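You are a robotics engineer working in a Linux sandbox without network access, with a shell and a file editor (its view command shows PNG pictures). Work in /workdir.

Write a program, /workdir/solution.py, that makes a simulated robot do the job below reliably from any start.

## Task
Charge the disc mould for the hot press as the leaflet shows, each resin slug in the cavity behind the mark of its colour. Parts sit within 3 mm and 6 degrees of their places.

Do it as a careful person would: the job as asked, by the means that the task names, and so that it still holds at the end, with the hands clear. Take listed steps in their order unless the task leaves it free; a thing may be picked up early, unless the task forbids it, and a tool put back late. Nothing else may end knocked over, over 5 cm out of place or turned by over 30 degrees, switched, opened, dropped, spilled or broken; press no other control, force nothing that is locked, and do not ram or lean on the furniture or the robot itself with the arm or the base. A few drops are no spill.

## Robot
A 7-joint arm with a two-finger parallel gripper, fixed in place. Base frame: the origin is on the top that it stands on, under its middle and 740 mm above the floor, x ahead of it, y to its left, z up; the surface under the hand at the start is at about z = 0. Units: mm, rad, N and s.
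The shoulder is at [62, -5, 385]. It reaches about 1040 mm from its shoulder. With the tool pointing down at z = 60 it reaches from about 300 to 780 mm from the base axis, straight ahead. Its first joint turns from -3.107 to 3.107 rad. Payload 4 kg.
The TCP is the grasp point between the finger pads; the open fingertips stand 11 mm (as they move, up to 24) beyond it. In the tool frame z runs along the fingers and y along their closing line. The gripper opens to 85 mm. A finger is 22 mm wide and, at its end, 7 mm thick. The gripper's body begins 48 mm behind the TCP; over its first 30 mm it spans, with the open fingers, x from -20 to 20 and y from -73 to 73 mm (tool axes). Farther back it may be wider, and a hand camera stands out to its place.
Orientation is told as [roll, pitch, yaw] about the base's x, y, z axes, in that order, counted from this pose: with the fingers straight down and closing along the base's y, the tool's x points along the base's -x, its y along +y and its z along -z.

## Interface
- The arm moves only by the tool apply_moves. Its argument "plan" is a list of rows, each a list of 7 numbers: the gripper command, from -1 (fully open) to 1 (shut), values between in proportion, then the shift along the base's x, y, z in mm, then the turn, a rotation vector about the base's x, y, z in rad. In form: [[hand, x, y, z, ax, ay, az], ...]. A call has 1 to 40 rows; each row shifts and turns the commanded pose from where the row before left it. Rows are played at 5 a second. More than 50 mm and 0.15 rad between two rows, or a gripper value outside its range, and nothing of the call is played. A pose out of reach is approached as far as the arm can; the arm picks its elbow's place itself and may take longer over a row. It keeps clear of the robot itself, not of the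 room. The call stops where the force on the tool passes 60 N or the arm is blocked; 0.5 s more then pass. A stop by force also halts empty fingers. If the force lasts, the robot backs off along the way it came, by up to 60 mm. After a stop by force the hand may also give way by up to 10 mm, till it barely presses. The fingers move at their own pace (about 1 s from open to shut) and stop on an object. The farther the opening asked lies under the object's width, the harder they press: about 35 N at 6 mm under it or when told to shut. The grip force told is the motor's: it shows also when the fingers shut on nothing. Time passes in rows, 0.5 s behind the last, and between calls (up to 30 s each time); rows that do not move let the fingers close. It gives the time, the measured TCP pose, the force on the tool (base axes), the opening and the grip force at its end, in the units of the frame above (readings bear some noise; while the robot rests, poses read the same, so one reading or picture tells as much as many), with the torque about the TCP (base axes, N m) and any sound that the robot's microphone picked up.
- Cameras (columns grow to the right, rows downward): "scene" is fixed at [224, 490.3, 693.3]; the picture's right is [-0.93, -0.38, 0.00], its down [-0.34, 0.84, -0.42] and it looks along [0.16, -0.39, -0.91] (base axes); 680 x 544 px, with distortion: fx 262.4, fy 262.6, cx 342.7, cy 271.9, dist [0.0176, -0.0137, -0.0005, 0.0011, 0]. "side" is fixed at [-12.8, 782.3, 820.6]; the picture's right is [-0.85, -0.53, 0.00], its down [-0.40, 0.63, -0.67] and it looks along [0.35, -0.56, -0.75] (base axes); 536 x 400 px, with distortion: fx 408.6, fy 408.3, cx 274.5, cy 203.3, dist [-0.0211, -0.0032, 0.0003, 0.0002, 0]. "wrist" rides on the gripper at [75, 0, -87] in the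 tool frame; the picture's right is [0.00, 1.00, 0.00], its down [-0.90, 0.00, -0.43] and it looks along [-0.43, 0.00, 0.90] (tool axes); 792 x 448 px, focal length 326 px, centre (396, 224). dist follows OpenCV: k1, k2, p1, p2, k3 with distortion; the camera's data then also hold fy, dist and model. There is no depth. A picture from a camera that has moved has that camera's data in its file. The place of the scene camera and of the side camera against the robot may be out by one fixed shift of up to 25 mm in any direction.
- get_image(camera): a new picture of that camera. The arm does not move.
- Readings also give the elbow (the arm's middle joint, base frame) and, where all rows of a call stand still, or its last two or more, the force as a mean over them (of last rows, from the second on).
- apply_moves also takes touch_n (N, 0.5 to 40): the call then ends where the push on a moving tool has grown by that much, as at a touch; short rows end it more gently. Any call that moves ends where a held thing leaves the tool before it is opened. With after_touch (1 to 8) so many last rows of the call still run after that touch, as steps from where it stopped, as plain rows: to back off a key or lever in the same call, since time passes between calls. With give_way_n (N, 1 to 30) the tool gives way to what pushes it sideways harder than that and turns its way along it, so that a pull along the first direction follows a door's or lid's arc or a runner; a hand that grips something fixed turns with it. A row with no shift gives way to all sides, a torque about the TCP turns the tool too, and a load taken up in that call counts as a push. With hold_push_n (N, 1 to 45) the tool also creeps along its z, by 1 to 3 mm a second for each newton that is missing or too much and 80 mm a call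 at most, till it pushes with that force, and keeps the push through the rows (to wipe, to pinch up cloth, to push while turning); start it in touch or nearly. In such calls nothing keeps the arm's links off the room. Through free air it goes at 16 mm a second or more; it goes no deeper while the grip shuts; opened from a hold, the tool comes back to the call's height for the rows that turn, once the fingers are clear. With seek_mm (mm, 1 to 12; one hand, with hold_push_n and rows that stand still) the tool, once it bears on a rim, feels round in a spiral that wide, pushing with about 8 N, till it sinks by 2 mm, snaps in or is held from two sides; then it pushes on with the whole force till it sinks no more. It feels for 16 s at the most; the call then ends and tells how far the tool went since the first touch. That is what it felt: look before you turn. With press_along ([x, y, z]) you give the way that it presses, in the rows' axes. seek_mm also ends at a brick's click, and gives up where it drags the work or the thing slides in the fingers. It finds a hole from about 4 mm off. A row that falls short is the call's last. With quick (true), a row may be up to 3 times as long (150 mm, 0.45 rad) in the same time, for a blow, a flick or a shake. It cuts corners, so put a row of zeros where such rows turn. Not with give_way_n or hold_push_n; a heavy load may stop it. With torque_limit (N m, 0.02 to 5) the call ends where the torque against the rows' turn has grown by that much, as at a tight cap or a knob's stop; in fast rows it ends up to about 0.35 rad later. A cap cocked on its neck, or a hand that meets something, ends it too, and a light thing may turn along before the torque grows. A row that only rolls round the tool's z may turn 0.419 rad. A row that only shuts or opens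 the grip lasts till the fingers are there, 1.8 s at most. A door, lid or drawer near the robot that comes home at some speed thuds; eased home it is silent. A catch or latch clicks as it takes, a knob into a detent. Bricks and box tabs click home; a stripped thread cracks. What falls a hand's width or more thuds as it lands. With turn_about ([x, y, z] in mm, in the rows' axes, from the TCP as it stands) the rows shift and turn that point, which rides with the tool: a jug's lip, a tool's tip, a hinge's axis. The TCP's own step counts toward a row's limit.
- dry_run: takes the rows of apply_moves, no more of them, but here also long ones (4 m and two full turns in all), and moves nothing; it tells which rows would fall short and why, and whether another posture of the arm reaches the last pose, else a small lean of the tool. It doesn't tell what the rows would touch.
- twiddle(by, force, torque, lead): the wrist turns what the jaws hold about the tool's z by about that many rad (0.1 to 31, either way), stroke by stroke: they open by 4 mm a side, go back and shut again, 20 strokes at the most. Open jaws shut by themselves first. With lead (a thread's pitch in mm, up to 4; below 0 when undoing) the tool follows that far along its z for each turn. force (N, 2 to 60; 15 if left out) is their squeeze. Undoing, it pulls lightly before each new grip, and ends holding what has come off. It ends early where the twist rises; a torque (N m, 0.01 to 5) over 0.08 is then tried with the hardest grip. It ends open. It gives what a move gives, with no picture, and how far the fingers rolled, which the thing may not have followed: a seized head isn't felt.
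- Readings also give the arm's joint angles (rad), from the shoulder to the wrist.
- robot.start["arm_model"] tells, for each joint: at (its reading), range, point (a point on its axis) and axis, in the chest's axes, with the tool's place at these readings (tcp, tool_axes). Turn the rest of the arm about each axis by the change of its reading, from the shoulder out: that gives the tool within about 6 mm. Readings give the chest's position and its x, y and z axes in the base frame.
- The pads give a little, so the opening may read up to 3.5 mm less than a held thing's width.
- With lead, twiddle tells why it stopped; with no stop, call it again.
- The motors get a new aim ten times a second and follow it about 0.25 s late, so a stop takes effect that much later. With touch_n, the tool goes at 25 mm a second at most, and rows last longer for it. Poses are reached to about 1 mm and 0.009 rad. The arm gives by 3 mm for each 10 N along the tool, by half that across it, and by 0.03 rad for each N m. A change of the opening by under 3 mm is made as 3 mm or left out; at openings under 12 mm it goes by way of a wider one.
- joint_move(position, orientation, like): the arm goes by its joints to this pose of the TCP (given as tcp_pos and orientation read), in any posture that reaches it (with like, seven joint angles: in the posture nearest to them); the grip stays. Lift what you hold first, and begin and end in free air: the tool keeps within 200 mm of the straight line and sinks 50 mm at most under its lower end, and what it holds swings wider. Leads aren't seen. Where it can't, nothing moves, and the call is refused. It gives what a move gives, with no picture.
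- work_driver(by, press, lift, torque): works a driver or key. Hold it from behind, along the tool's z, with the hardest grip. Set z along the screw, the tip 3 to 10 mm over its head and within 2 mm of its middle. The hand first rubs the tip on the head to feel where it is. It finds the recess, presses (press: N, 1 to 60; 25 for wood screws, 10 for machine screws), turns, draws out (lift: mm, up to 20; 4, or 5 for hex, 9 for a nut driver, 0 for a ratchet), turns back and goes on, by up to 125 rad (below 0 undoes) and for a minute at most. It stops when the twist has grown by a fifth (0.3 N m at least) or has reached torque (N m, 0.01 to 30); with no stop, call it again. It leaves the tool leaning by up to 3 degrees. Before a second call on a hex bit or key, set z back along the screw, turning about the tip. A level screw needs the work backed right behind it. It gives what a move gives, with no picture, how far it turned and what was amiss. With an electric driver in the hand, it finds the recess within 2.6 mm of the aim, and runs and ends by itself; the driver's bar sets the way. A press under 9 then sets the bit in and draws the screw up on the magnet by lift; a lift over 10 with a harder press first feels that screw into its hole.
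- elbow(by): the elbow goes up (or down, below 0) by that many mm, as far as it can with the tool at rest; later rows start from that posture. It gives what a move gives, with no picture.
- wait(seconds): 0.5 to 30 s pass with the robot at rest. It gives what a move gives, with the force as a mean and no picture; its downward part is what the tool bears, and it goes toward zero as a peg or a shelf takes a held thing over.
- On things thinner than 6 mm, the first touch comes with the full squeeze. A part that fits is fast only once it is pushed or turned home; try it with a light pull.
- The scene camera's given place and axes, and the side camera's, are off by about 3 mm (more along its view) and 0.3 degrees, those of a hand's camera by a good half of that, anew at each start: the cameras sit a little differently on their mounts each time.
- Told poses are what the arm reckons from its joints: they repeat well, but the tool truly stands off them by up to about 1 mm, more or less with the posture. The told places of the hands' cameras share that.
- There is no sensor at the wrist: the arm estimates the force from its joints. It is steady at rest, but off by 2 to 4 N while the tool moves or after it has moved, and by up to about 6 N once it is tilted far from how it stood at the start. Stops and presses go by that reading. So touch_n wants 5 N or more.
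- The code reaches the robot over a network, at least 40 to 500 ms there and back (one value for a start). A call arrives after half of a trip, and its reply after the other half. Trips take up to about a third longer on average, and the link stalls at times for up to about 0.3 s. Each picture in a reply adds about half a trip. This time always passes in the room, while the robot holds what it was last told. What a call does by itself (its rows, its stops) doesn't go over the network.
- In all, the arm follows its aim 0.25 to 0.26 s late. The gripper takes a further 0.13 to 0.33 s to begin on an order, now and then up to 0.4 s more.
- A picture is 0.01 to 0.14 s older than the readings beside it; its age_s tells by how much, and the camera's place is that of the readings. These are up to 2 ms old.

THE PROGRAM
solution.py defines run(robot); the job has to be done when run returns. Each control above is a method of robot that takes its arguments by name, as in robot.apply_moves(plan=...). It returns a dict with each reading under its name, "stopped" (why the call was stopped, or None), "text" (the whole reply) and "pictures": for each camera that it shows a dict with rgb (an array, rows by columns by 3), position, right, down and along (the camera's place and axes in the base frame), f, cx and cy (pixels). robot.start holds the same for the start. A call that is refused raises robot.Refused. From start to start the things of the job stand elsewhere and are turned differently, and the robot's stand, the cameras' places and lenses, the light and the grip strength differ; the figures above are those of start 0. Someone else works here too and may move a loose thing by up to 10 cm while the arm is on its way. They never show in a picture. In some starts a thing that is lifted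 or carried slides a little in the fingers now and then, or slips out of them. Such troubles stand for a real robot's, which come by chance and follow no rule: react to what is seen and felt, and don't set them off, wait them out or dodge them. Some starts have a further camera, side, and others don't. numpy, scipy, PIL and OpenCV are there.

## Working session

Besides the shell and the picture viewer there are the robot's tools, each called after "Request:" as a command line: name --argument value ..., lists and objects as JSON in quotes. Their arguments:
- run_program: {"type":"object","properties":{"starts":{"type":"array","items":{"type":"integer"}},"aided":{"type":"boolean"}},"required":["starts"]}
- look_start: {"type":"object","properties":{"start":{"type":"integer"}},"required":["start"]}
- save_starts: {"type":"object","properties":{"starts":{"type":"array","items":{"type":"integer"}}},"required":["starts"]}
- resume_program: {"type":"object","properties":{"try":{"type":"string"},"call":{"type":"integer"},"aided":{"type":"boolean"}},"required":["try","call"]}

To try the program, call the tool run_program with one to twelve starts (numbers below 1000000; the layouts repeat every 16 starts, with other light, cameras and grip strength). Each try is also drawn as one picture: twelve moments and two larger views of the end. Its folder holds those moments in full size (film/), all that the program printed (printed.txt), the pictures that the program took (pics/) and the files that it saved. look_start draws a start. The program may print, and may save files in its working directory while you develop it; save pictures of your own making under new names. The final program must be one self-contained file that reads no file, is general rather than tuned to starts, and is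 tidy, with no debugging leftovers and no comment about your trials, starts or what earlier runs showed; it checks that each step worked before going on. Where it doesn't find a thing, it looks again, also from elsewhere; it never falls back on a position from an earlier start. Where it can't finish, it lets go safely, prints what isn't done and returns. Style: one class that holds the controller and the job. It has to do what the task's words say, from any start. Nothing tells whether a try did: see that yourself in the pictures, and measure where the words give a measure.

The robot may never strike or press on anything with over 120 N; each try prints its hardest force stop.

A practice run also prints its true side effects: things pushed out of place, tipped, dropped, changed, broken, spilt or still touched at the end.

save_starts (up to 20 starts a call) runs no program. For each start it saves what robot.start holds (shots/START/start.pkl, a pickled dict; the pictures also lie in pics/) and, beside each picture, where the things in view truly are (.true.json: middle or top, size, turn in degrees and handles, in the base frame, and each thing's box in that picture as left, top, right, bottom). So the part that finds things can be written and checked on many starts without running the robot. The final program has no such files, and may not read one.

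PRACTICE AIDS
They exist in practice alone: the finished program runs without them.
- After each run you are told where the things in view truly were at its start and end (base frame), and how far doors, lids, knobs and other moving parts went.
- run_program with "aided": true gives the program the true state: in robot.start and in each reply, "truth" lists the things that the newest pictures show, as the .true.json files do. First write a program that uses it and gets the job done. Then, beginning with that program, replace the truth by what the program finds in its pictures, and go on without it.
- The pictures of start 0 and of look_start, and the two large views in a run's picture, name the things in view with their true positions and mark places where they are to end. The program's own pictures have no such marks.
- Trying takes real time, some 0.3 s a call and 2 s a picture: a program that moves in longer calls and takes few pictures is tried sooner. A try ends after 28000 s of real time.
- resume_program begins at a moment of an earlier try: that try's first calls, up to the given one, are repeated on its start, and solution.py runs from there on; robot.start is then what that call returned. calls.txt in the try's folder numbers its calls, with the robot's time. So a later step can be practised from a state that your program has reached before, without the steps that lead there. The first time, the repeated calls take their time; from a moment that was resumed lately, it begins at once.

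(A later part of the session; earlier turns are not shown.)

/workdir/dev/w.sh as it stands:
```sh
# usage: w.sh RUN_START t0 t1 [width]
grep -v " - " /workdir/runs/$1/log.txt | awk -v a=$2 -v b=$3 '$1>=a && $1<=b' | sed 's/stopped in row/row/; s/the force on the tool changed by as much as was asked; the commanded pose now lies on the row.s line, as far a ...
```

Request:
resume_program --try "016_start60" --call 171 --aided true

```text
start 60: the program ran to its end; ended at 467 s after 90 calls; force stops 0; side effects: none; picture: runs/020_start60/film.png
truly, at the start (base frame, mm): mould bolster middle [280.0, 100.0, 46.0], turned -90.0 degrees; brass liner plate middle [171.0, -174.0, 21.0], turned -83.0 degrees; cavity block middle [258.0, -164.0, 33.0], turned -83.0 degrees; pressure plate middle [344.0, -153.0, 25.0], turned -83.0 degrees; yellow resin slug middle [259.0, 347.0, 16.0], turned -90.0 degrees; mould punch middle [320.0, 506.0, 23.0], turned 67.0 degrees; black resin slug middle [259.0, 479.0, 16.0], turned -90.0 degrees; mould punch middle [349.0, 408.0, 23.0], turned 86.0 degrees; green resin slug middle [259.0, 281.0, 16.0], turned -90.0 degrees; mould punch middle [331.0, 347.0, 23.0], turned -90.0 degrees; blue resin slug middle [259.0, 413.0, 16.0], turned -90.0 degrees; mould punch middle [261.0, 569.0, 15.0], turned -71.0 degrees; charge board middle [295.0, 380.0, 4.0], turned -90.0 degrees
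truly, at the end (base frame, mm): mould bolster middle [280.0, 100.0, 46.0], turned -90.0 degrees; brass liner plate middle [280.0, 101.0, 20.0], turned 90.0 degrees; cavity block middle [280.0, 100.0, 34.0], turned 90.0 degrees; pressure plate middle [345.0, -157.0, 25.0], turned -83.0 degrees; yellow resin slug middle [259.0, 347.0, 16.0], turned -90.0 degrees; mould punch middle [320.0, 506.0, 23.0], turned 67.0 degrees; black resin slug middle [259.0, 479.0, 16.0], turned -90.0 degrees; mould punch middle [349.0, 408.0, 23.0], turned 86.0 degrees; green resin slug middle [259.0, 281.0, 16.0], turned -90.0 degrees; mould punch middle [331.0, 347.0, 23.0], turned -90.0 degrees; blue resin slug middle [259.0, 413.0, 16.0], turned -90.0 degrees; mould punch middle [261.0, 569.0, 15.0], turned -71.0 degrees; disc mould leaflet middle [527.0, 136.0, 133.0], turned -91.0 degrees; plate board middle [258.0, -165.0, 10.0], turned -83.0 degrees; charge board middle [295.0, 380.0, 4.0], turned -90.0 degrees
block True
clock 466.6 calls 90 cpu 63
```

```bash
cd /workdir; for r in 020_start60; do sh dev/w.sh $r 150 900 150 | grep -E "LOST [a-z].*@|located|drag|gripped|seated|lowered|set down|PUT|GONE|no plan|in hand" | grep -v "searched"| head -30; echo; done; sh dev/w.sh 016_start58 376 440 150 | grep -v "searched \["
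```

```text
 392.1 #41 located block@[191.5 117.1 13.6] y90.9 t0.2 | err [0.48 0.080 0.60] tilt 0
 407.1 #52 drag True [-1.74 110.0 0.000] [0.88 318.7 53.2 0.000 0.35 0.000] [-0.21 -0.15 -1.05 -0.004 0.001 -0.006] [1.50 0.60 1.50]
 413.4 #53 dragged [-2.81 109.2 -1.35 -0.006 -0.001 -0.002] [1.60 -2.40 11.6]
 421.5 #60 located block@[189.9 226.2 13.8] y92.2 t0.7 | err [-0.10 0.19 0.76] tilt 0
 436.8 #72 gripped 49.9 26.8 [-0.28 0.075 -0.46 0.002 -0.000 -0.001] [-0.50 -0.10 2.20]
 442.1 #76 in hand block@[209.6 143.8 139.9] y90.4 t0.5 [-0.44 0.23 0.76 -0.007 -0.001 0.002] 0.88 | err [0.60 0.78 0.95] tilt 1
 446.1 #79 in hand block@[279.9 99.6 113.5] y89.8 t0.2 [-0.23 -0.33 -0.027 -0.002 0.000 0.001] 0.91 | err [0.88 0.61 0.53] tilt 0
 453.9 #81 lowered 0.000 [0.47 0.11 1.03 -0.001 -0.004 0.001] [0.40 -0.30 -1.20] [0.070 0.14 -0.050]
 466.6 #90 seated? block@[280.5 100.3 35.1] y-89.9 t0.8 [0.52 -0.12 1.05 -0.004 0.013 0.001] 0.93 [1.01 1.02 1.06]

 376.9 #230 FAKE mouth drop 5.09
 376.9 #230 LOST block@[278.6 197.0 115.7] y-89.8 t0.6 31.7
 387.3 #238 mould [0.027 0.35 -0.001 -0.000 -0.000 0.003] [[251.6] 417] bolster@[280.4 200.0 19.0] y-89.9 t0.0
 387.3 #238 seated? block@[280.8 200.2 35.1] y-90.0 t0.2 [0.33 0.19 1.15 0.003 0.001 -0.001] 0.14 [0.89 0.81 0.67]
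 387.3 #238 searched block@[285.0 200.2 97.3] y90.0 t23.7
 395.9 #239 unwind [0.53 0.32 -0.47 2.21 0.24 0.66 -0.43]
 398.0 #240 swing [0.91 0.29 0.000 2.22 0.000 0.64 -0.18] [0.89 0.28 -0.017 2.22 0.007 0.64 -0.18] None
 402.0 #245 located block@[284.9 200.5 97.2] y90.1 t23.9 | err [-0.071 0.52 0.16] tilt 24
 402.0 #246 plan block True 3.49 T[0.000 0.000 14.1] tilt -0 [0.52 409.1 110.0 0.20 0.36 1.05] [0.74 297.6 48.1 -0.000 -0.000 0.83]
 408.9 #250 approach block@[285.6 201.4 98.3] y90.0 t24.2 0.90
 411.6 #253 approach block@[285.7 201.2 98.0] y90.0 t23.4 0.91
 416.8 #256 gripped 49.9 21.0 [-0.56 0.010 0.18 0.004 -0.003 0.002] [1.70 -1.00 0.60]
 422.1 #260 in hand block@[210.7 213.0 140.5] y90.2 t0.6 [-1.14 -0.58 1.39 0.004 0.000 -0.000] 0.85 | err [-0.33 0.036 0.49] tilt 1
 422.1 #260 mould [-0.32 0.11 -0.000 -0.000 0.000 -0.002] [[59.6] 61] bolster@[280.1 200.1 19.0] y-90.0 t0.0
 422.1 #260 align [69.3 -13.0 -26.8 0.007 -0.007 -0.004] [0.40 -0.30 -3.10]
 425.5 #263 in hand block@[280.0 199.7 114.0] y89.7 t0.1 [0.047 0.17 -0.22 0.001 -0.001 -0.001] 0.91 | err [-0.032 -0.31 1.00] tilt 0
 425.5 #263 align [0.16 0.41 -0.30 0.001 0.001 0.004] [-0.60 -2.20 -4.10]
 432.8 #265 stopped row 26: TOUCH [279.9 201.3 50.3] [-1.20 -0.40 -4.90]
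 432.8 #265 lowered 0.000 [0.041 0.087 1.10 0.011 0.005 0.005] [-1.20 -0.40 -4.90] [-0.10 -0.040 0.29]
```

```bash
cd /workdir; ls; ls dev dev/src; wc -l dev/src/*; cat dev/build.sh
```

```text
__pycache__
data
dev
pics
runs
shots
solution.py
start0
dev:
base.py
build.sh
dims.py
dragplan.py
ed.py
ev.sh
geo.py
ident.py
ident2.py
inhand.py
inhand2.py
lean.py
lg.sh
mosaic.py
offline.py
pic.py
plans.py
replay.py
rim.py
show.py
src
src_v12
src_v14
w.sh

dev/src:
a_head.py
b_geo.py
c_see.py
d_move.py
e_plan.py
f_job.py
z_debug.py
   75 dev/src/a_head.py
  179 dev/src/b_geo.py
  355 dev/src/c_see.py
  211 dev/src/d_move.py
  210 dev/src/e_plan.py
  399 dev/src/f_job.py
  113 dev/src/z_debug.py
 1542 total
cd /workdir/dev/src; cat a_head.py b_geo.py c_see.py d_move.py e_plan.py f_job.py z_debug.py > /workdir/solution.py; python -m py_compile /workdir/solution.py
```

```bash
cd /workdir; cat dev/src/a_head.py dev/src/b_geo.py dev/src/z_debug.py
```

```text
"""Charge the disc mould: liner, cavity block, four slugs, four punches, pressure plate.

Everything is found by fitting edge models of the parts to pictures of the wrist camera.
Grips and routes are chosen by checking a model of the hand against the things found.
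Lengths are in mm, angles in rad, poses are 4 x 4 matrices in the robot's base frame.
"""
import heapq
from functools import lru_cache
from itertools import count as counter, product
from types import SimpleNamespace as Item

import cv2
import numpy as np
from numpy.linalg import inv, norm
from scipy.spatial.transform import Rotation

UP = np.array([0.0, 0.0, 1.0])
TOOL_DOWN = np.diag([-1.0, 1.0, -1.0])  # the tool's axes at orientation (0, 0, 0)

CAMERA_PLACE = (75, 0, -87)              # in the tool's axes
CAMERA_OUTWARD = np.diag([1.0, -1.0, -1.0])
UPPER_ARM, FOREARM, HAND_LENGTH = 421.0, 314.0, 309.5
WRIST_RANGE = (258.0, 712.0)            # distances from the shoulder at which the elbow works well
HOVER = 85.0                            # height from which a part or its seat is approached
# Poses from which the wrist camera sees the whole top: TCP, heading, outward tilt.
SURVEY = (((400, 150, 340), 180, 0), ((400, -150, 310), 180, 0), ((330, -130, 310), -90, 0),
          ((330, 150, 310), -90, 0), ((330, 400, 310), -90, 0), ((330, 580, 290), -90, 17),
          ((420, 500, 310), 180, 0), ((300, 420, 310), 90, 0))

PINS = (-89.0, 89.0)                    # along the bolster, from its middle
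CAVITIES = (-60.0, -20.0, 20.0, 60.0)
BOLSTER_HEIGHT = 19.0
PIN_HEIGHT = 72.7                       # above the bolster
MARKS_ROW = -38.4                       # across the bolster, from the line of the pins
RACK_HEIGHT = 20.0                      # of the feet that the plates wait on
HEIGHT = {"liner": 2.0, "block": 26.0, "plate": 10.0, "slug": 16.0, "punch": 30.0}
WIDTH = {"liner": 50.0, "block": 50.0, "plate": 50.0, "slug": 29.0, "punch": 34.0}
SEAT = {"liner": 0.0, "block": 2.0, "plate": 48.0, "slug": 2.0, "punch": 18.0}  # undersides, above the bolster
NAME = {"liner": "brass liner", "block": "cavity block", "slug": "slug", "punch": "punch", "plate": "pressure plate"}
ROUND = ("slug", "punch")
NUDGES = ((0, 0), (0, 0), (0, 1.5), (0, -1.5), (1.5, 0), (-1.5, 0))  # of the aim, where a part won't go in

# How far a fit may shift (x, y, z) and turn (about x, y, z) a thing from where it was believed.
LEVEL = (8, 8, 0.01, 1e-4, 1e-4, 0.1)
RESTING = (8, 8, 0.5, 0.02, 0.02, 0.1)
ANYHOW = (8, 8, 6, 0.4, 0.4, 0.4)
IN_HAND = (6, 0.5, 2, 0.01, 0.05, 0.01)  # this and the next in the tool's axes
IN_HAND_ROUND = (0.3, 0.5, 0.01, 1e-4, 1e-4, 1e-4)

# The ways a round part can rest: kind, tilt and step between headings to try (degrees), height of its
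# middle, freedom in a fit, and how much more evidence it takes to believe in it on even ground.
ATTITUDES = (("slug", 0, 360, 8, LEVEL, 0), ("slug", 20, 45, 10, ANYHOW, 30), ("slug", 90, 15, 14.5, RESTING, 3),
             ("punch", 0, 360, 15, LEVEL, 0), ("punch", 15, 45, 16, ANYHOW, 30), ("punch", 83, 15, 16, RESTING, 3),
             ("punch", 180, 360, 15, LEVEL, 8))


class MouldCharger:
    def __init__(self, robot):
        self.robot = robot
        self.held = self.grasp = None   # the part in the fingers, and its pose in the tool's axes
        self.taken_at = None            # the tool's pose when it gripped that part
        self.command = -1.0             # what the fingers were last told
        self.mount = np.eye(4)          # how the wrist camera truly sits against its told pose
        self.take(robot.start)
        self.aim = self.tool            # the pose that the rows so far add up to
        first_joint = robot.start["arm_model"]["point"][0]
        self.shoulder = np.add(robot.start["chest position"], (first_joint[0], first_joint[1], 0))
        self.bolster, self.tray, self.rack, self.leaflet = map(self.model, ("bolster", "tray", "rack", "leaflet"))
        self.parts = [self.model(kind) for kind in ["liner", "block"] + ["slug"] * 4 + ["punch"] * 4 + ["plate"]]
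        self.block = self.parts[1]
        for index, part in enumerate(self.parts[2:-1]):
            part.cavity = index % 4
        self.things = [self.model("stand", np.eye(4)), self.bolster, self.tray, self.rack, self.leaflet] + self.parts
        self.marks = []

    # ------------------------------------------------------------------ geometry

    @staticmethod
    def frame(place=(0, 0, 0), turn=(0, 0, 0)):
        pose = np.eye(4)
        pose[:3, :3] = cv2.Rodrigues(np.array(turn, float))[0]
        pose[:3, 3] = place
        return pose

    @staticmethod
    def apply(pose, points):
        return np.asarray(points, float) @ pose[:3, :3].T + pose[:3, 3]

    @staticmethod
    def change(start, end):
        """The shift and the turn (base axes) that lead from one pose to another."""
        turn = Rotation.from_matrix(end[:3, :3] @ start[:3, :3].T).as_rotvec()
        return np.r_[end[:3, 3] - start[:3, 3], turn]

    @classmethod
    def moved(cls, pose, shift, turn=(0, 0, 0)):
        """The pose shifted, and turned about its own origin, in base axes."""
        result = cls.frame(turn=turn) @ pose
        result[:3, 3] = pose[:3, 3] + shift
        return result

    @staticmethod
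    def solid(corners, normals):
        """A convex body, kept as the slabs that enclose its corners."""
        corners, normals = np.array(corners, float), np.array(normals, float)
        span = corners @ normals.T
        return Item(corners=corners, normals=normals, low=span.min(0), high=span.max(0))

    @classmethod
    def box(cls, xs, ys, zs):
        return cls.solid(list(product(xs, ys, zs)), np.eye(3))

    @classmethod
    def drum(cls, radius, zs, x=0.0, y=0.0):
        around = [np.array([np.cos(a), np.sin(a), 0]) for a in np.arange(16) * np.pi / 8]
        return cls.solid([radius * way + (x, y, z) for way in around for z in zs], around[:8] + [UP])

    @staticmethod
    def line(start, end, spacing=5.0):
        """Edge samples: place, direction, and how far the edge is sunk below the surface."""
        start, end = np.array(start, float), np.array(end, float)
        count = max(2, int(norm(end - start) / spacing))
        way = (end - start) / norm(end - start)
        return [[*(start + (end - start) * (i + 0.5) / count), *way, 0] for i in range(count)]

    @staticmethod
    def circle(radius, z, x=0.0, sunk=0.0):
        count = max(10, int(2.2 * radius))
        return [[x + radius * np.cos(a), radius * np.sin(a), z - sunk, -np.sin(a), np.cos(a), 0, sunk]
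                for a in np.arange(count) * 2 * np.pi / count]

    @classmethod
    def rectangle(cls, length, width, z, x=0.0, y=0.0):
        corners = [(x + i * length / 2, y + j * width / 2, z) for i, j in ((1, 1), (-1, 1), (-1, -1), (1, -1))]
        return [sample for i in range(4) for sample in cls.line(corners[i - 1], corners[i])]

    @classmethod
    def model(cls, kind, pose=None):
        """A thing with its bodies and its visible edges. Parts have their origin in their middle,
        boards on their top face; x runs along whatever is long, z along whatever is round."""
        top = HEIGHT.get(kind, 0.0) / 2
        walls, rim, edges = [], [], []
        if kind == "bolster":
            solids = [cls.box((-110, 110), (-50, 50), (-BOLSTER_HEIGHT, 0))]
            solids += [cls.drum(5, (0, PIN_HEIGHT), x) for x in PINS]
            rim, edges = cls.rectangle(220, 100, 0), cls.rectangle(171.3, 18.8, 0, y=MARKS_ROW)
            edges += [sample for x in PINS for sample in cls.circle(3.05, PIN_HEIGHT, x)]
        elif kind == "tray":
            solids, rim = [cls.box((-130, 130), (-70, 70), (-8, 0))], cls.rectangle(260, 140, 0)
        elif kind == "rack":
            solids, rim = [cls.box((-115, 115), (-117.5, 117.5), (-8, 0))], cls.rectangle(230, 235, 0)
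            solids += [cls.box((x - 5, x + 5), (y - 22, y + 22), (0, RACK_HEIGHT - 8))
                       for x in (-80, 80) for y in (-87, 0, 87)]
        elif kind == "leaflet":
            corners = [(x, y, z) for x in (-210, 210) for y, z in ((-100, 0), (-100, 4), (49, 266), (97, 0))]
            solids = [cls.solid(corners, [(1, 0, 0), (0, 1, 0), UP, (0, -0.869, 0.494)])]
            rows = ((-96.5, 10), (-31, 125), (34, 238))
            edges = [sample for row in rows for sample in cls.line((-200, *row), (200, *row), 12)]
            edges += [sample for x in range(-200, 201, 100) for sample in cls.line((x, *rows[0]), (x, *rows[2]), 12)]
        elif kind == "stand":
            solids = [cls.box((-85, 118), (-134, 215), (61, 100)), cls.drum(105, (0, 66)),
                      cls.drum(50, (100, 440), 60), cls.drum(45, (100, 900), -60, 170)]
        elif kind in ROUND:
            walls = [(14.4, -top, top)] if kind == "slug" else [(14.5, -top, 5), (16.8, 5, top)]
            solids = [cls.drum(radius, (low, high)) for radius, low, high in walls]
            edges = cls.circle(14.3, 0.3 - top) + cls.circle(walls[-1][0] - 0.2, top - 0.3)
        else:
            solids, rim = [cls.box((-101, 101), (-25, 25), (-top, top))], cls.rectangle(202, 50, top)
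            edges += [sample for x in PINS for sample in cls.circle(5.4, top, x, 0.5)]
            if kind == "block":
                edges += [sample for x in CAVITIES for sample in cls.circle(15.1, top, x, 1.0)]
        corners = np.vstack([body.corners for body in solids])
        skin = corners if walls else np.array(list(product(np.linspace(-101, 101, 26), range(-25, 26, 10), (-top, top))))
        return Item(kind=kind, pose=pose, solids=solids, corners=corners, size=norm(corners, axis=1).max(), skin=skin,
                    walls=walls, rim=np.reshape(rim, (-1, 7)), edges=np.reshape(edges, (-1, 7)), top=top,
                    sway=RESTING, cavity=None, tries=[], fell_at=None, seated=False)

    @staticmethod
    def fingertip(opening):
        """How far the fingertips stand beyond the TCP; the fingers swing on links."""
        return np.sqrt(57.5 ** 2 - (opening / 2 - 5.5) ** 2) - 33

    @classmethod
    @lru_cache(maxsize=None)
    def hand(cls, opening):
        """Points on the hand's pieces in the tool's axes; the pieces that the camera sees come first."""
        def piece(xs, quad, spacing, radius=np.inf):
            a, b, c, d = np.array(quad, float)
            counts = [int(length / spacing) + 2 for length in (xs[1] - xs[0], norm(b - a), norm(d - a))]
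            grid = np.array(list(product(*(np.linspace(0, 1, count) for count in counts))))
            s, t, u = grid[((grid == 0) | (grid == 1)).any(1)].T[:, :, None]
            points = np.c_[xs[0] + s * (xs[1] - xs[0]), (a + t * (b - a)) * (1 - u) + (d + t * (c - d)) * u]
            points[:, :2] /= np.maximum(1, norm(points[:, :2], axis=1, keepdims=True) / radius)
            return points

        def slab(xs, half, near, far, spacing, radius=np.inf):
            return piece(xs, [(-half, near), (half, near), (half, far), (-half, far)], spacing, radius)

        y, z = opening / 2, cls.fingertip(opening)
        finger = [piece((-11, 11), [(y, z), (y + 7.5, z), (y + 8, z - 38), (y, z - 38)], 5),
                  piece((-13.5, 13.5), [(y + 8, z - 18), (y + 33, z - 49), (y + 26, z - 58), (y + 2, z - 48)], 7),
                  piece((-13.5, 13.5), [(y + 33, z - 49), (70, -78), (54, -86), (y + 19, z - 54)], 9),
                  piece((-19.5, 19.5), [(y + 1, z - 41), (y + 14, z - 46), (20, -80), (6, -75)], 7)]
        return finger + [points * (1, -1, 1) for points in finger] + [
            slab((-20, 20), 37.5, -48, -78, 7), slab((-42, 42), 42, -78, -150, 9, 42),
            slab((60, 100), 18, -84, -120, 8), slab((40, 82), 47, -145, -185, 12),
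            slab((-62, -40), 20, -95, -140, 10), slab((-48, 48), 48, -150, -360, 20, 48)]

    @classmethod
    @lru_cache(maxsize=None)
    def pad_edges(cls):
        """The edges of the fully open finger pads that the wrist camera sees, in the tool's axes."""
        ends = [((9.3, 44.3, 9.3), (9.3, 48.3, 9.3)), ((-6, 42.6, 10.8), (6, 42.6, 10.8)),
                ((-10.7, 42.6, 5), (-10.7, 42.6, -21)), ((11, 49.4, 7), (11, 49.4, -1)),
                ((11, 44.15, 5), (11, 44.15, -24)), ((11, 45, -27.1), (11, 49, -27.1))]
        return np.vstack([cls.line(*np.multiply(pair, (1, side, 1)), 1.5) for pair in ends for side in (-1, 1)])

    def present(self, *but):
        return [thing for thing in self.things
                if thing.pose is not None and not any(thing is other for other in but)]

    def gap(self, points, things, enough=30.0):
        """The least distance from the points to the things, as far as it is under `enough`."""
        least = enough
        for thing in things:
            local = (points - thing.pose[:3, 3]) @ thing.pose[:3, :3]
            local = local[((local > thing.corners.min(0) - least) & (local < thing.corners.max(0) + least)).all(1)]
            for body in thing.solids if len(local) else ():
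                along = local @ body.normals.T
                least = min(least, np.maximum(along - body.high, body.low - along).max(1).min())
        return least

    def first_hit(self, starts, ends, things, inset=0.0):
        """For each stretch from a start to an end, the fraction at which it meets a thing (1: nowhere)."""
        ends = np.asarray(ends, float)
        starts = np.broadcast_to(starts, ends.shape)
        ways, first = ends - starts, np.ones(len(ends))
        for thing in things:
            offsets = starts - thing.pose[:3, 3]
            nearest = np.clip(-(offsets * ways).sum(1) / (ways * ways).sum(1), 0, 1)
            near = np.flatnonzero(norm(offsets + nearest[:, None] * ways, axis=1) < thing.size)
            for body in thing.solids if len(near) else ():
                normals = thing.pose[:3, :3] @ body.normals.T
                at, rate = offsets[near] @ normals, ways[near] @ normals + 1e-9
                low, high = (body.low + inset - at) / rate, (body.high - inset - at) / rate
                enter, leave = np.minimum(low, high).max(1), np.maximum(low, high).min(1)
                first[near] = np.minimum(first[near], np.where((enter < leave) & (leave > 0), enter, 1))
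        return first

    def ground(self, places, *but):
        """The height of whatever would bear a thing set down at these places."""
        below = np.atleast_2d(places)[:, :3] * (1, 1, 0)
        return 300 * (1 - self.first_hit(below + 300 * UP, below, self.present(*but)))



def _fmt(a):
    if isinstance(a, Item):
        if a.pose is None: return a.kind + ' LOST'
        R = a.pose[:3, :3]
        return '%s%s@%s y%.1f t%.1f' % (a.kind, '' if a.cavity is None else a.cavity, _fmt(a.pose[:3, 3]), np.degrees(np.arctan2(R[1, 0], R[0, 0])), np.degrees(np.arccos(np.clip(R[2, 2], -1, 1))))
    if isinstance(a, np.ndarray) and a.shape == (4, 4):
        return 'T%s tilt %.0f' % (_fmt(a[:3, 3]), np.degrees(np.arctan2(-a[0, 2], -a[2, 2])))
    if isinstance(a, (np.ndarray, list, tuple)): return '[' + ' '.join(_fmt(x) for x in a) + ']'
    if isinstance(a, (float, np.floating)): return '%.3f' % a if abs(a) < 0.1 else '%.2f' % a if abs(a) < 10 else '%.1f' % a
    return str(a)
_LOG, _DUMP, _N, _TRUTH, _TRUE = [], [], [0], [None], [None]
_FAKE = dict(slide=0.0, drop=0.4, rows=(4, 26), most=3, mouth=0.35)
_DROP = [None, 0, 0]
def _note(self, *a):
    if a[0] == 'in hand' and _TRUTH[0]:
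        c = [x for x in _TRUTH[0] if {'plate': 'pressure'}.get(a[1].kind, a[1].kind) in x['name']]
        if c:
            x = min(c, key=lambda x: norm(x['centre'] - a[1].pose[:3, 3]))
            a += ('| err', a[1].pose[:3, 3] - x['centre'], 'tilt', x['tilt'])
    if a[0] in ('located', 'not near', 'GONE') and _TRUTH[0]:
        c = [x for x in _TRUTH[0] if {'plate': 'pressure'}.get(a[1].kind, a[1].kind) in x['name']]
        if c and a[1].pose is not None:
            x = min(c, key=lambda x: norm(x['centre'] - a[1].pose[:3, 3]))
            a += ('| err', a[1].pose[:3, 3] - x['centre'], 'tilt', x['tilt'])
    _LOG.append('%6.1f #%d ' % (self.reply.get('clock', 0), _N[0]) + ' '.join(_fmt(x) for x in a))
MouldCharger.note = _note
_look, _pick = MouldCharger.look, MouldCharger.pick
def _spy_look(self):
    import sys
    view = _look(self)
    _DUMP.append(dict(call=_N[0], caller=sys._getframe(1).f_code.co_name, tool=self.tool, mount=self.mount, opening=self.reply['grip_width'],
                      held=None if self.held is None else [p is self.held for p in self.parts].index(True), grasp=self.grasp, true=_TRUE[0],
                      poses=[t.pose for t in self.things], seated=[t.seated for t in self.things], marks=self.marks, truth=_TRUTH[0],
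                      told=view.told, f=view.f, centre=view.centre))
    return view
MouldCharger.look = _spy_look
_RNG = np.random.default_rng(5)
def _fake_pick(self, part, plan):
    nominal, _TRUE[0] = inv(plan.pick) @ part.pose, None
    if plan.final and _RNG.random() < _FAKE['slide']:
        for _ in range(20):
            pads = plan.pick @ self.frame((self.fingertip(WIDTH[part.kind]) - 6) * UP)
            swing = _RNG.uniform(-1, 1) * (0.7 if part.kind in ROUND else 0.3) * (_RNG.random() < 0.75)
            off = self.moved(pads @ self.frame(turn=(0, swing, 0)) @ inv(pads) @ plan.pick, _RNG.uniform(0, 2.5 if part.kind in ROUND else 5) * UP)
            if self.rate_pick(part, off)[0] + self.strain(off) < 6:
                ok = _pick(self, part, Item(**dict(vars(plan), pick=off)))
                if ok:
                    _TRUE[0], self.grasp = self.grasp, nominal
                    self.note('FAKE slide', swing, self.change(nominal, _TRUE[0]))
                return ok
    _DROP[0] = None
    if _DROP[2] < _FAKE['most'] and _RNG.random() < _FAKE['drop']:
        _DROP[:2] = int(_RNG.integers(*_FAKE['rows'])), WIDTH[part.kind]
    ok = _pick(self, part, plan)
    _TRUE[0] = self.grasp
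    return ok
MouldCharger.pick = _fake_pick
_slide, _RNG2 = MouldCharger.slide, np.random.default_rng(3)
def _fake_slide(self, level, **options):
    if options and self.held and not getattr(self.held, 'faked', 0) and _RNG2.random() < _FAKE['mouth']:
        part, a = self.held, _RNG2.uniform(0, 7)
        part.faked, _DROP[0] = 1, None
        r = _RNG2.uniform(2, 6)
        self.move([self.moved(self.aim, (r * np.cos(a), r * np.sin(a), 3))])
        self.open_to(WIDTH[part.kind] + 8); self.open_to(0)
        self.note('FAKE mouth drop', r)
        return
    _slide(self, level, **options)
MouldCharger.slide = _fake_slide
class _Spy:
    def __init__(self, r): self._r = r; self.start = r.start; self.Refused = r.Refused
    def __getattr__(self, k):
        f = getattr(self._r, k)
        def g(**kw):
            _N[0] += 1
            if k == 'apply_moves' and _DROP[0] is not None and kw['plan'][0][0] > 0.99 and any(kw['plan'][0][1:]):
                if 'touch_n' in kw: _DROP[0] = None
                elif len(kw['plan']) < _DROP[0]: _DROP[0] -= len(kw['plan'])
                else:
                    f(plan=kw['plan'][:_DROP[0]])
                    f(plan=[[1 - (_DROP[1] + 8) / 42.5, 0, 0, 0, 0, 0, 0]] * 2)
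                    r = f(plan=[[1, 0, 0, 0, 0, 0, 0]] * 2)
                    _N[0] += 2; _DROP[0] = None; _DROP[2] += 1
                    _LOG.append('%6.1f #%d FAKE drop' % (r['clock'], _N[0]))
                    return dict(r, stopped='fake drop')
            r = f(**kw)
            if k == 'get_image': _TRUTH[0] = r.get('truth')
            if 'sound' in r or 'heard' in r.get('text', ''): _LOG.append('   sound #%d %s' % (_N[0], r.get('sound') or r['text'][-150:]))
            return r
        return g
def run(robot):
    import traceback, time, pickle
    global _RNG, _RNG2
    _RNG2 = np.random.default_rng(int(abs(sum(robot.start['tcp_pos'])) * 10) + 1)
    _RNG = np.random.default_rng(int(abs(sum(robot.start['tcp_pos'])) * 10))
    spy = _Spy(robot)
    resumed = robot.start['clock'] > 5
    if resumed:
        spy.start = dict(robot.start); spy.start.setdefault('arm_model', dict(point=[[62, -5, 0]]))
        _FAKE.update(slide=0, drop=0, mouth=0)
    m = MouldCharger(spy)
    def one():
        m.open_to(85); m.find_mould()
        for p in m.parts:
            if p.pose is not None and m.off_seat(p, p.pose[:3, 3]) < 3 and p.kind not in ROUND: p.seated = True; m.restack()
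            else: m.install(p); print(p.kind, p.seated); return
    try: one() if resumed else m.charge()
    except Exception: _LOG.append(traceback.format_exc()); print(_LOG[-1][-300:])
    open('log.txt', 'w').write('\n'.join(_LOG) + '\n')
    pickle.dump(_DUMP, open('dump.pkl', 'wb'))
    print('clock', m.reply['clock'], 'calls', _N[0], 'cpu %.0f' % time.process_time())
```

```bash
cd /workdir; cat dev/src/c_see.py
```

```text
    # ------------------------------------------------------------------ seeing

    @staticmethod
    def edge_field(image, faint):
        """Edge directions as doubled angles, of length near 1 for edges well above `faint`."""
        across, down = (cv2.Sobel(image, cv2.CV_32F, dx, 1 - dx, scale=1 / 8) for dx in (1, 0))
        xx, yy, xy = (cv2.transform(a * b, np.full((1, 3), 1 / 3))
                      for a, b in ((across, across), (down, down), (across, down)))
        return np.dstack([xx - yy, 2 * xy]) / (xx + yy + np.float32(faint ** 2))[..., None]

    @staticmethod
    def sample(image, pixels):
        pixels = np.asarray(pixels, np.float32)
        return cv2.remap(image, pixels[..., 0], pixels[..., 1], cv2.INTER_LINEAR)

    def make_view(self, picture, opening):
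        """A picture made ready for measuring: the table scaled to white, and the hand masked out."""
        image = cv2.GaussianBlur(picture["rgb"].astype(np.float32), (0, 0), 0.8)
        pixels = image[::4, ::4].reshape(-1, 3)
        bright = pixels[np.argsort(pixels.sum(1))[int(0.7 * len(pixels)):int(0.92 * len(pixels))]]
        image /= np.median(bright, axis=0)
        faint = max(0.008, 3.5 * np.median(np.abs(np.diff(image[::3, :, 1], axis=1))))
        told = np.eye(4)
        told[:3] = np.array([picture[key] for key in ("right", "down", "along", "position")], float).T
        view = Item(image=image, faint=faint, field=self.edge_field(image, faint), told=told, tool=self.tool,
                    f=picture["f"], centre=np.array([picture["cx"], picture["cy"]], float),
                    clear=np.zeros(image.shape[:2], np.uint8))
        view.clear[3:-3, 3:-3] = 1
        for points in self.hand(round(opening))[:9]:
            self.blank(view, view.clear, self.apply(self.tool, points), 4)
        return view

    def camera(self, view):
        return view.told @ self.mount

    def project(self, view, points):
        local = self.apply(inv(self.camera(view)), points)
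        return view.f * local[..., :2] / np.maximum(local[..., 2:], 1) + view.centre

    def blank(self, view, mask, points, rim):
        """Clears the mask where the convex body of these points shows."""
        points = points[self.apply(inv(self.camera(view)), points)[:, 2] > 15]
        if len(points) > 2:
            hull = cv2.convexHull(np.rint(self.project(view, points)).astype(np.int32))
            cv2.fillConvexPoly(mask, hull, 0)
            cv2.polylines(mask, [hull], True, 0, 2 * rim)

    def shows(self, view, points, things=None):
        """Which of these points are in the picture and not hidden."""
        seen = self.sample(view.clear, self.project(view, points)[None])[0] > 0
        things = self.present() if things is None else things
        seen[seen] = self.first_hit(self.camera(view)[:3, 3], points[seen], things, 0.6) >= 1
        return seen

    def visible_edges(self, thing, view):
        """The thing's edge samples that this view shows, with the outlines of its walls.
        Of a flat side that shows as a narrow strip, only the lower edge can be trusted."""
        eye = self.apply(inv(thing.pose), self.camera(view)[:3, 3])
        rim, drop = thing.rim, (thing.solids[0].high - thing.solids[0].low)[-1]
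        sight = eye - rim[:, :3]
        strip = drop * (sight * np.cross(rim[:, 3:6], UP)).sum(1) / norm(sight, axis=1)
        edges = [thing.edges, rim[(strip < 0) | (strip > 4)], rim[strip > 0] - drop * np.eye(7)[2]]
        edges += [self.circle(radius, low) for radius, low, _ in thing.walls[1:] if eye[2] < low]
        for (radius, low, high), side in product(thing.walls, (-1, 1)):
            if norm(eye[:2]) > radius + 0.25 * abs(eye[2]):
                angle = np.arctan2(eye[1], eye[0]) + side * np.arccos(radius / norm(eye[:2]))
                x, y = radius * np.cos(angle), radius * np.sin(angle)
                edges.append(self.line((x, y, low), (x, y, high), 3))
        edges = np.vstack(edges)
        probes = self.apply(thing.pose, edges[:, :3] + edges[:, 6:] * UP)
        return edges[self.shows(view, probes, self.present(thing) + [thing])]

    def trace(self, pose, edges, view):
        """Edge samples in the room, their pixels, and the edges' normals in the picture."""
        points = self.apply(pose, edges[:, :3])
        pixels = self.project(view, points)
        way = self.project(view, points + 0.1 * edges[:, 3:6] @ pose[:3, :3].T) - pixels
        return points, pixels, way[:, ::-1] * (1, -1) / (norm(way, axis=1, keepdims=True) + 1e-12)

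    def agreement(self, pose, edges, view, shifts):
        """For each shift, how many of the edge samples fall on a like edge of the picture."""
        points, _, normals = self.trace(pose, edges, view)
        field = self.sample(view.field, self.project(view, points + np.array(shifts)[:, None]))
        across, down = normals.T
        return field[..., 0] @ (across ** 2 - down ** 2) + field[..., 1] @ (2 * across * down)

    def evidence(self, thing, views, shifts=((0, 0, 0),)):
        """How much of the thing's outline the pictures bear out (for each shift), and out of how much."""
        total, count = np.zeros(len(shifts)), 0
        for view in views:
            edges = self.visible_edges(thing, view)
            if len(edges):
                total += self.agreement(thing.pose, edges, view, shifts)
                count += len(edges)
        return total, count

    def match(self, thing, views):
        total, count = self.evidence(thing, views)
        return total[0] / max(count, 15)

    def misfit(self, pose, edges, view, reach):
        """Pixel distances from the model's edges to the picture's, their weights, and their
        derivatives by a shift and turn of the thing and of the camera on its mount."""
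        camera = self.camera(view)
        points, pixels, normals = self.trace(pose, edges, view)
        local = self.apply(inv(camera), points)
        scale = view.f / local[:, 2:]
        span = np.maximum(reach * scale, 1.5)
        steps = np.arange(-np.ceil(span.max()) - 1, np.ceil(span.max()) + 1.1, 0.5)
        probes = pixels[:, None] + steps[:, None] * normals[:, None]
        along = (normals[:, ::-1] * (1, -1))[:, None]
        profile = sum(self.sample(view.image, probes + offset * along) for offset in (-1, 0, 1)) / 3
        slope = norm(profile[:, 2:] - profile[:, :-2], axis=2) / np.sqrt(3)
        before, peak, after = slope[:, :-2], slope[:, 1:-1], slope[:, 2:]
        merit = (peak >= before) * (peak > after) * np.sqrt(peak) * np.exp(-(steps[2:-2] / span) ** 2)
        best = np.arange(len(edges)), merit.argmax(1)
        before, peak, after = before[best], peak[best], after[best]
        error = steps[2:-2][best[1]] + np.clip(0.25 * (after - before) / (2 * peak - before - after + 1e-9), -1, 1)
        weight = (merit[best] > 0) * peak ** 2 / (peak ** 2 + view.faint ** 2) / (1 + (2.5 * error / span[:, 0]) ** 2) ** 2
        by_local = scale * np.c_[normals, -(normals * local[:, :2]).sum(1) / local[:, 2]]
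        by_shift = by_local @ camera[:3, :3].T
        return (error, weight, np.c_[by_shift, np.cross(points - pose[:3, 3], by_shift)],
                -np.c_[by_local, np.cross(local, by_local)])

    def fit(self, things, views, sway, reach=5.0, axes=np.eye(3), calibrate=False):
        """Moves the things, and if asked the camera on its mount, till the edges fit the pictures."""
        believed = [thing.pose for thing in things]
        axes = np.kron(np.eye(2), axes)
        stiffness = axes @ np.diag(np.array(sway, float) ** -2) @ axes.T
        mount_stiffness = np.diag(np.repeat([2.0, 0.004], 3) ** -2) * (1 if calibrate else 1e12)
        for step, width in enumerate(np.geomspace(reach, 1.0, 8)):
            if step % 3 == 0:
                sights = [(i, view, self.visible_edges(thing, view)) for i, thing in enumerate(things) for view in views]
            normal = np.kron(np.eye(len(things) + 1), stiffness)
            normal[-6:, -6:] = mount_stiffness
            pull = np.concatenate([stiffness @ self.change(thing.pose, pose) for thing, pose in zip(things, believed)]
                                  + [calibrate * mount_stiffness @ self.change(self.mount, np.eye(4))])
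            for view in views if calibrate else ():
                error, weight, _, by_mount = self.misfit(view.tool, self.pad_edges(), view, width)
                normal[-6:, -6:] += by_mount.T * weight @ by_mount / len(views)
                pull[-6:] += by_mount.T @ (weight * error) / len(views)
            for i, view, edges in sights:
                if len(edges):
                    error, weight, by_thing, by_mount = self.misfit(things[i].pose, edges, view, width)
                    slopes, index = np.c_[by_thing, by_mount], np.r_[6 * i:6 * i + 6, -6:0]
                    normal[np.ix_(index, index)] += slopes.T * weight @ slopes
                    pull[index] += slopes.T @ (weight * error)
            updates = np.linalg.solve(normal, pull).reshape(-1, 2, 3)
            for thing, update in zip(things, updates):
                thing.pose = self.moved(thing.pose, *update)
            self.mount = self.mount @ self.frame(*updates[-1])

    def sharpness(self, thing, view):
        """How many of the thing's edge samples lie right on an edge of the picture, less a share of all."""
        edges = self.visible_edges(thing, view)
        return np.sum(self.misfit(thing.pose, edges, view, 1.0)[1] - 0.25) if len(edges) else 0.0

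    def best_fit(self, thing, guesses, likely, views, *freedom):
        """Fits the thing from each guess and keeps the sharpest fit; the first guesses are the likely ones."""
        rated = []
        for rank, thing.pose in enumerate(guesses):
            self.fit([thing], views, *freedom)
            score = sum(self.sharpness(thing, view) for view in views)
            rated.append((1.2 * score + 3 - rank if rank < likely else score, thing.pose))
        thing.pose = max(rated, key=lambda entry: entry[0])[1]

    def fit_leaning(self, plate, views):
        """Fits a plate that may lean on something, and so seem farther away or nearer than it is."""
        believed = plate.pose
        sight = np.mean([view.told[:3, 3] for view in views], axis=0) - believed[:3, 3]
        shifts = np.array([depth * sight / norm(sight) + (x, y, 0)
                           for depth, x, y in product(range(-24, 25, 3), (-3, 0, 3), (-3, 0, 3))])
        level = self.frame(believed[:3, 3], np.arctan2(believed[1, 0], believed[0, 0]) * UP)
        poses = [level @ self.frame(turn=(0, pitch, 0)) @ self.frame(turn=(roll, 0, 0))
                 for pitch, roll in product(np.linspace(-0.4, 0.4, 9), np.linspace(-0.8, 0.8, 9))]
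        self.best_fit(plate, [believed] + self.scan(plate, poses, shifts, views)[:4], 0, views, ANYHOW, 4)

    def find_pads(self, view):
        """A first correction of the camera's place on its mount, from where the open fingers show."""
        shifts = np.array(list(product(np.arange(-7.5, 7.6, 0.75), repeat=3))) @ view.tool[:3, :3].T
        best = shifts[self.agreement(view.tool, self.pad_edges(), view, shifts).argmax()]
        self.mount = self.frame(-best @ view.told[:3, :3])

    def colour(self, points, views, things=None):
        """The middling colour of these points in the views that show them, or None."""
        seen = [self.sample(view.image, self.project(view, points)[None])[0][self.shows(view, points, things)]
                for view in views]
        return np.median(np.vstack(seen), axis=0) if sum(map(len, seen)) > 2 else None

    def own_colour(self, thing, views):
        """The colour of what faces up on a part; its sides mirror the surroundings."""
        if thing.kind not in ROUND:
            spots = [(x, y, thing.top) for x in range(-80, 81, 20) for y in (-20, 20)]
        elif abs(thing.pose[2, 2]) > 0.6:
            spots = [(x, y, thing.top * np.sign(thing.pose[2, 2])) for x, y in product((-6, 0, 6), repeat=2)]
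        else:
            spots = [(x, y, z) for x, y, *_ in self.circle(14.5, 0) for z in (-5, 2) if thing.pose[2, :2] @ (x, y) > 9]
        return self.colour(self.apply(thing.pose, spots), views, self.present(thing) + [thing])

    def top_view(self, views, masks, height, corner, shape):
        """The edges that the views agree on at a height, as a map of 2 mm squares."""
        squares = np.array([[2.0, 0, corner[0]], [0, 2.0, corner[1]], [0, 0, height], [0, 0, 1]])
        total, count = np.zeros((*shape[::-1], 2), np.float32), np.zeros(shape[::-1], np.float32)
        for view, mask in zip(views, masks):
            lens = np.array([[view.f, 0, view.centre[0]], [0, view.f, view.centre[1]], [0, 0, 1]])
            warp = lens @ inv(self.camera(view))[:3] @ squares
            image, valid = (cv2.warpPerspective(layer, warp, shape, flags=cv2.INTER_LINEAR | cv2.WARP_INVERSE_MAP)
                            for layer in (view.image, mask))
            depth = warp[2, 0] * np.arange(shape[0]) + warp[2, 1] * np.arange(shape[1])[:, None] + warp[2, 2]
            valid = np.float32(valid * (depth > 50) * np.clip(2.5 - depth / 300, 0, 1))
            total += self.edge_field(image, 2 * view.faint) * valid[..., None]
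            count += valid
        return total / np.maximum(count, min(len(views), 1.5))[..., None]

    def candidates(self, outlines, heights, views, count):
        """The places where one of the level outlines shows best: (index of the outline, place)."""
        masks = [view.clear.copy() for view in views]
        for (view, mask), thing in product(zip(views, masks), self.present()):
            if thing.kind in ("stand", "leaflet") + ROUND:
                for body in thing.solids:
                    between = [body.corners * share + body.corners[::-1] * (1 - share) for share in (1, 0.8, 0.6)]
                    self.blank(view, mask, self.apply(thing.pose, np.vstack(between)), 3)
            else:
                for pixel in self.trace(thing.pose, self.visible_edges(thing, view), view)[1]:
                    cv2.circle(mask, tuple(int(round(value)) for value in pixel), 3, 0, -1)
        eyes = np.array([view.told[:2, 3] for view in views])
        corner = np.maximum(eyes.min(0) - 450, (-100, -900))
        shape = tuple(int(size) for size in (np.minimum(eyes.max(0) + 450, (900, 1000)) - corner) / 2)
        half = int(np.abs(np.vstack(outlines)[:, :2]).max() / 2) + 2
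        best, which = np.zeros(shape[::-1], np.float32), np.zeros(shape[::-1], int)
        for level, height in enumerate(heights):
            edges = cv2.copyMakeBorder(self.top_view(views, masks, height, corner, shape), *[half] * 4, cv2.BORDER_CONSTANT)
            for index, outline in enumerate(outlines):
                stencil = np.zeros((2 * half + 1, 2 * half + 1, 2), np.float32)
                x, y, _, dx, dy = outline.T[:5]
                cells = np.rint(y / 2).astype(int) + half, np.rint(x / 2).astype(int) + half
                np.add.at(stencil, cells, np.c_[dy * dy - dx * dx, -2 * dx * dy] / len(outline))
                score = cv2.matchTemplate(edges, cv2.GaussianBlur(stencil, (0, 0), 0.6), cv2.TM_CCORR)
                which[score > best] = level * len(outlines) + index
                best = np.maximum(best, score)
        for _ in range(count):
            _, score, _, (column, row) = cv2.minMaxLoc(best)
            if score < 0.12:
                return
            level, index = divmod(which[row, column], len(outlines))
            yield index, np.array([corner[0] + 2 * column, corner[1] + 2 * row, heights[level]])
            cv2.circle(best, (column, row), 11, 0, -1)

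    @staticmethod
    def plate_kind(colour):
        red, green, blue = colour / colour.max()
        return "block" if blue > 0.7 else "plate" if green < 0.55 else "liner"

    def find_flat(self, thing, views, heights, sway=RESTING):
        """Looks for a board or plate whose top is at one of these heights."""
        turns = np.radians(np.arange(0, 360 if thing.kind == "bolster" else 180, 3.0))
        face = np.vstack([thing.rim, thing.edges[np.abs(thing.edges[:, 2] - thing.top) < 2]])
        spins = [self.frame(turn=turn * UP) for turn in turns]
        outlines = [np.c_[self.apply(spin, face[:, :3]), self.apply(spin, face[:, 3:6])] for spin in spins]
        trial, found, best = self.model(thing.kind), None, 0.5
        for index, place in self.candidates(outlines, heights, views, 5):
            trial.pose = self.frame(place - thing.top * UP, turns[index] * UP)
            self.fit([trial], views, sway, 6)
            if sway is ANYHOW and 0.25 < self.match(trial, views) < 0.8:
                self.fit_leaning(trial, views)
            colour, score = self.own_colour(trial, views), self.match(trial, views)
            if thing.kind in HEIGHT and (colour is None or self.plate_kind(colour) != thing.kind):
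                continue
            if score > best:
                found, best = trial.pose, score
        thing.pose = found

    def scan(self, thing, poses, shifts, views):
        """These poses, each with the shift that suits it, in the order in which the pictures bear them out."""
        results = []
        for thing.pose in poses:
            total, count = self.evidence(thing, views, shifts)
            total -= 0.08 * norm(shifts, axis=1)
            results.append((0.2 * count - total.max(), self.moved(thing.pose, shifts[total.argmax()])))
        return [pose for _, pose in sorted(results, key=lambda result: result[0])]

    def find_leaflet(self, views):
        """The leaflet stands behind the bolster; it only matters as something to keep clear of."""
        behind = self.bolster.pose @ self.frame((0, 230, -BOLSTER_HEIGHT))
        shifts = np.array(list(product(range(-90, 91, 4), range(-90, 91, 4), [0])))
        poses = [self.moved(behind, 0, np.radians(turn) * UP) for turn in range(-10, 11)]
        self.leaflet.pose = self.scan(self.leaflet, poses, shifts, views)[0]
        self.fit([self.leaflet], views, LEVEL)

    def mark_for(self, colour):
        """The cavity whose mark is most like this colour."""
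        def shade(rgb):
            return np.r_[(rgb - rgb.mean()) / (rgb.max() + 0.15), 0.3 * rgb.mean()]
        return int(np.argmin([norm(shade(colour) - shade(mark)) for mark in self.marks]))

    def looks_like(self, part, colour):
        if colour is None:
            return False
        if part.kind not in ROUND:
            return self.plate_kind(colour) == part.kind
        steel = colour.min() > 0.7 * colour.max() and colour.mean() > 0.42
        return steel if part.kind == "punch" else not steel and part.cavity in (None, self.mark_for(colour))

    def identify(self, place, views):
        """The slug or punch, standing or lying, that explains best what shows at a place."""
        views = sorted((view for view in views if self.shows(view, place[None] + 5 * UP)[0]),
                       key=lambda view: norm(view.told[:3, 3] - place))[:4]
        shifts = np.array(list(product(np.arange(-10, 11, 2.0), np.arange(-10, 11, 2.0), [0])))
        ground = self.ground(np.array(self.circle(22, 0))[:, :3] + place)
        base = place * (1, 1, 0) + np.percentile(ground, 40) * UP
        found, best = None, -np.inf
        for kind, tilt, step, height, sway, doubt in ATTITUDES:
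            trial = self.model(kind)
            poses = [self.frame(base + height * UP, np.radians(heading) * UP) @ self.frame(turn=(0, np.radians(tilt), 0))
                     for heading in range(0, 360, step)]
            trial.pose = self.scan(trial, poses, shifts, views)[0]
            if sway is not ANYHOW:
                trial.pose[2, 3] = self.ground(trial.pose[:3, 3])[0] + height
            self.fit([trial], views, sway, 4)
            (total, count), colour = self.evidence(trial, views), self.own_colour(trial, views)
            middle = trial.pose[None, :3, 3]
            if (not self.looks_like(trial, colour) or self.gap(middle, self.present()) < 5
                    or self.ground(middle)[0] > self.ground(middle, self.leaflet)[0]):
                continue
            self.note("-", kind, tilt, trial, total, count, colour)
            score = total[0] - 0.45 * count - (0 if sway is ANYHOW and np.ptp(ground) > 2 else doubt)
            if total[0] > 0.44 * max(count, 30) and score > best:
                found, best = trial, score
                found.sway, found.cavity = sway, self.mark_for(colour) if kind == "slug" else None
        return found

    @staticmethod
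    def adopt(found, parts):
        """Takes what was found for the first of these parts that it could be."""
        for part in parts if found else ():
            if part.kind == found.kind and found.cavity in (None, part.cavity):
                part.pose, part.sway = found.pose, found.sway
                return

    def find_round(self, views, heights):
        """Looks for the slugs and punches whose places aren't known."""
        rings = [np.array(self.circle(WIDTH[kind] / 2, 0)) for kind in ROUND]
        for _, place in self.candidates(rings, heights, views, 20):
            lost = [part for part in self.parts if part.kind in ROUND and part.pose is None]
            if not lost:
                return
            if any(thing.kind in ROUND and norm(thing.pose[:2, 3] - place[:2]) < 25 for thing in self.present()):
                continue
            self.adopt(self.identify(place, views), lost)

    def read_marks(self, views):
        spots = np.array([(x, MARKS_ROW + y, 0) for x in (-7, 0, 7) for y in (-2, 2)], float)
        marks = [self.colour(self.apply(self.bolster.pose, spots + (x, 0, 0)), views) for x in CAVITIES]
        return [] if any(mark is None for mark in marks) else marks
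```

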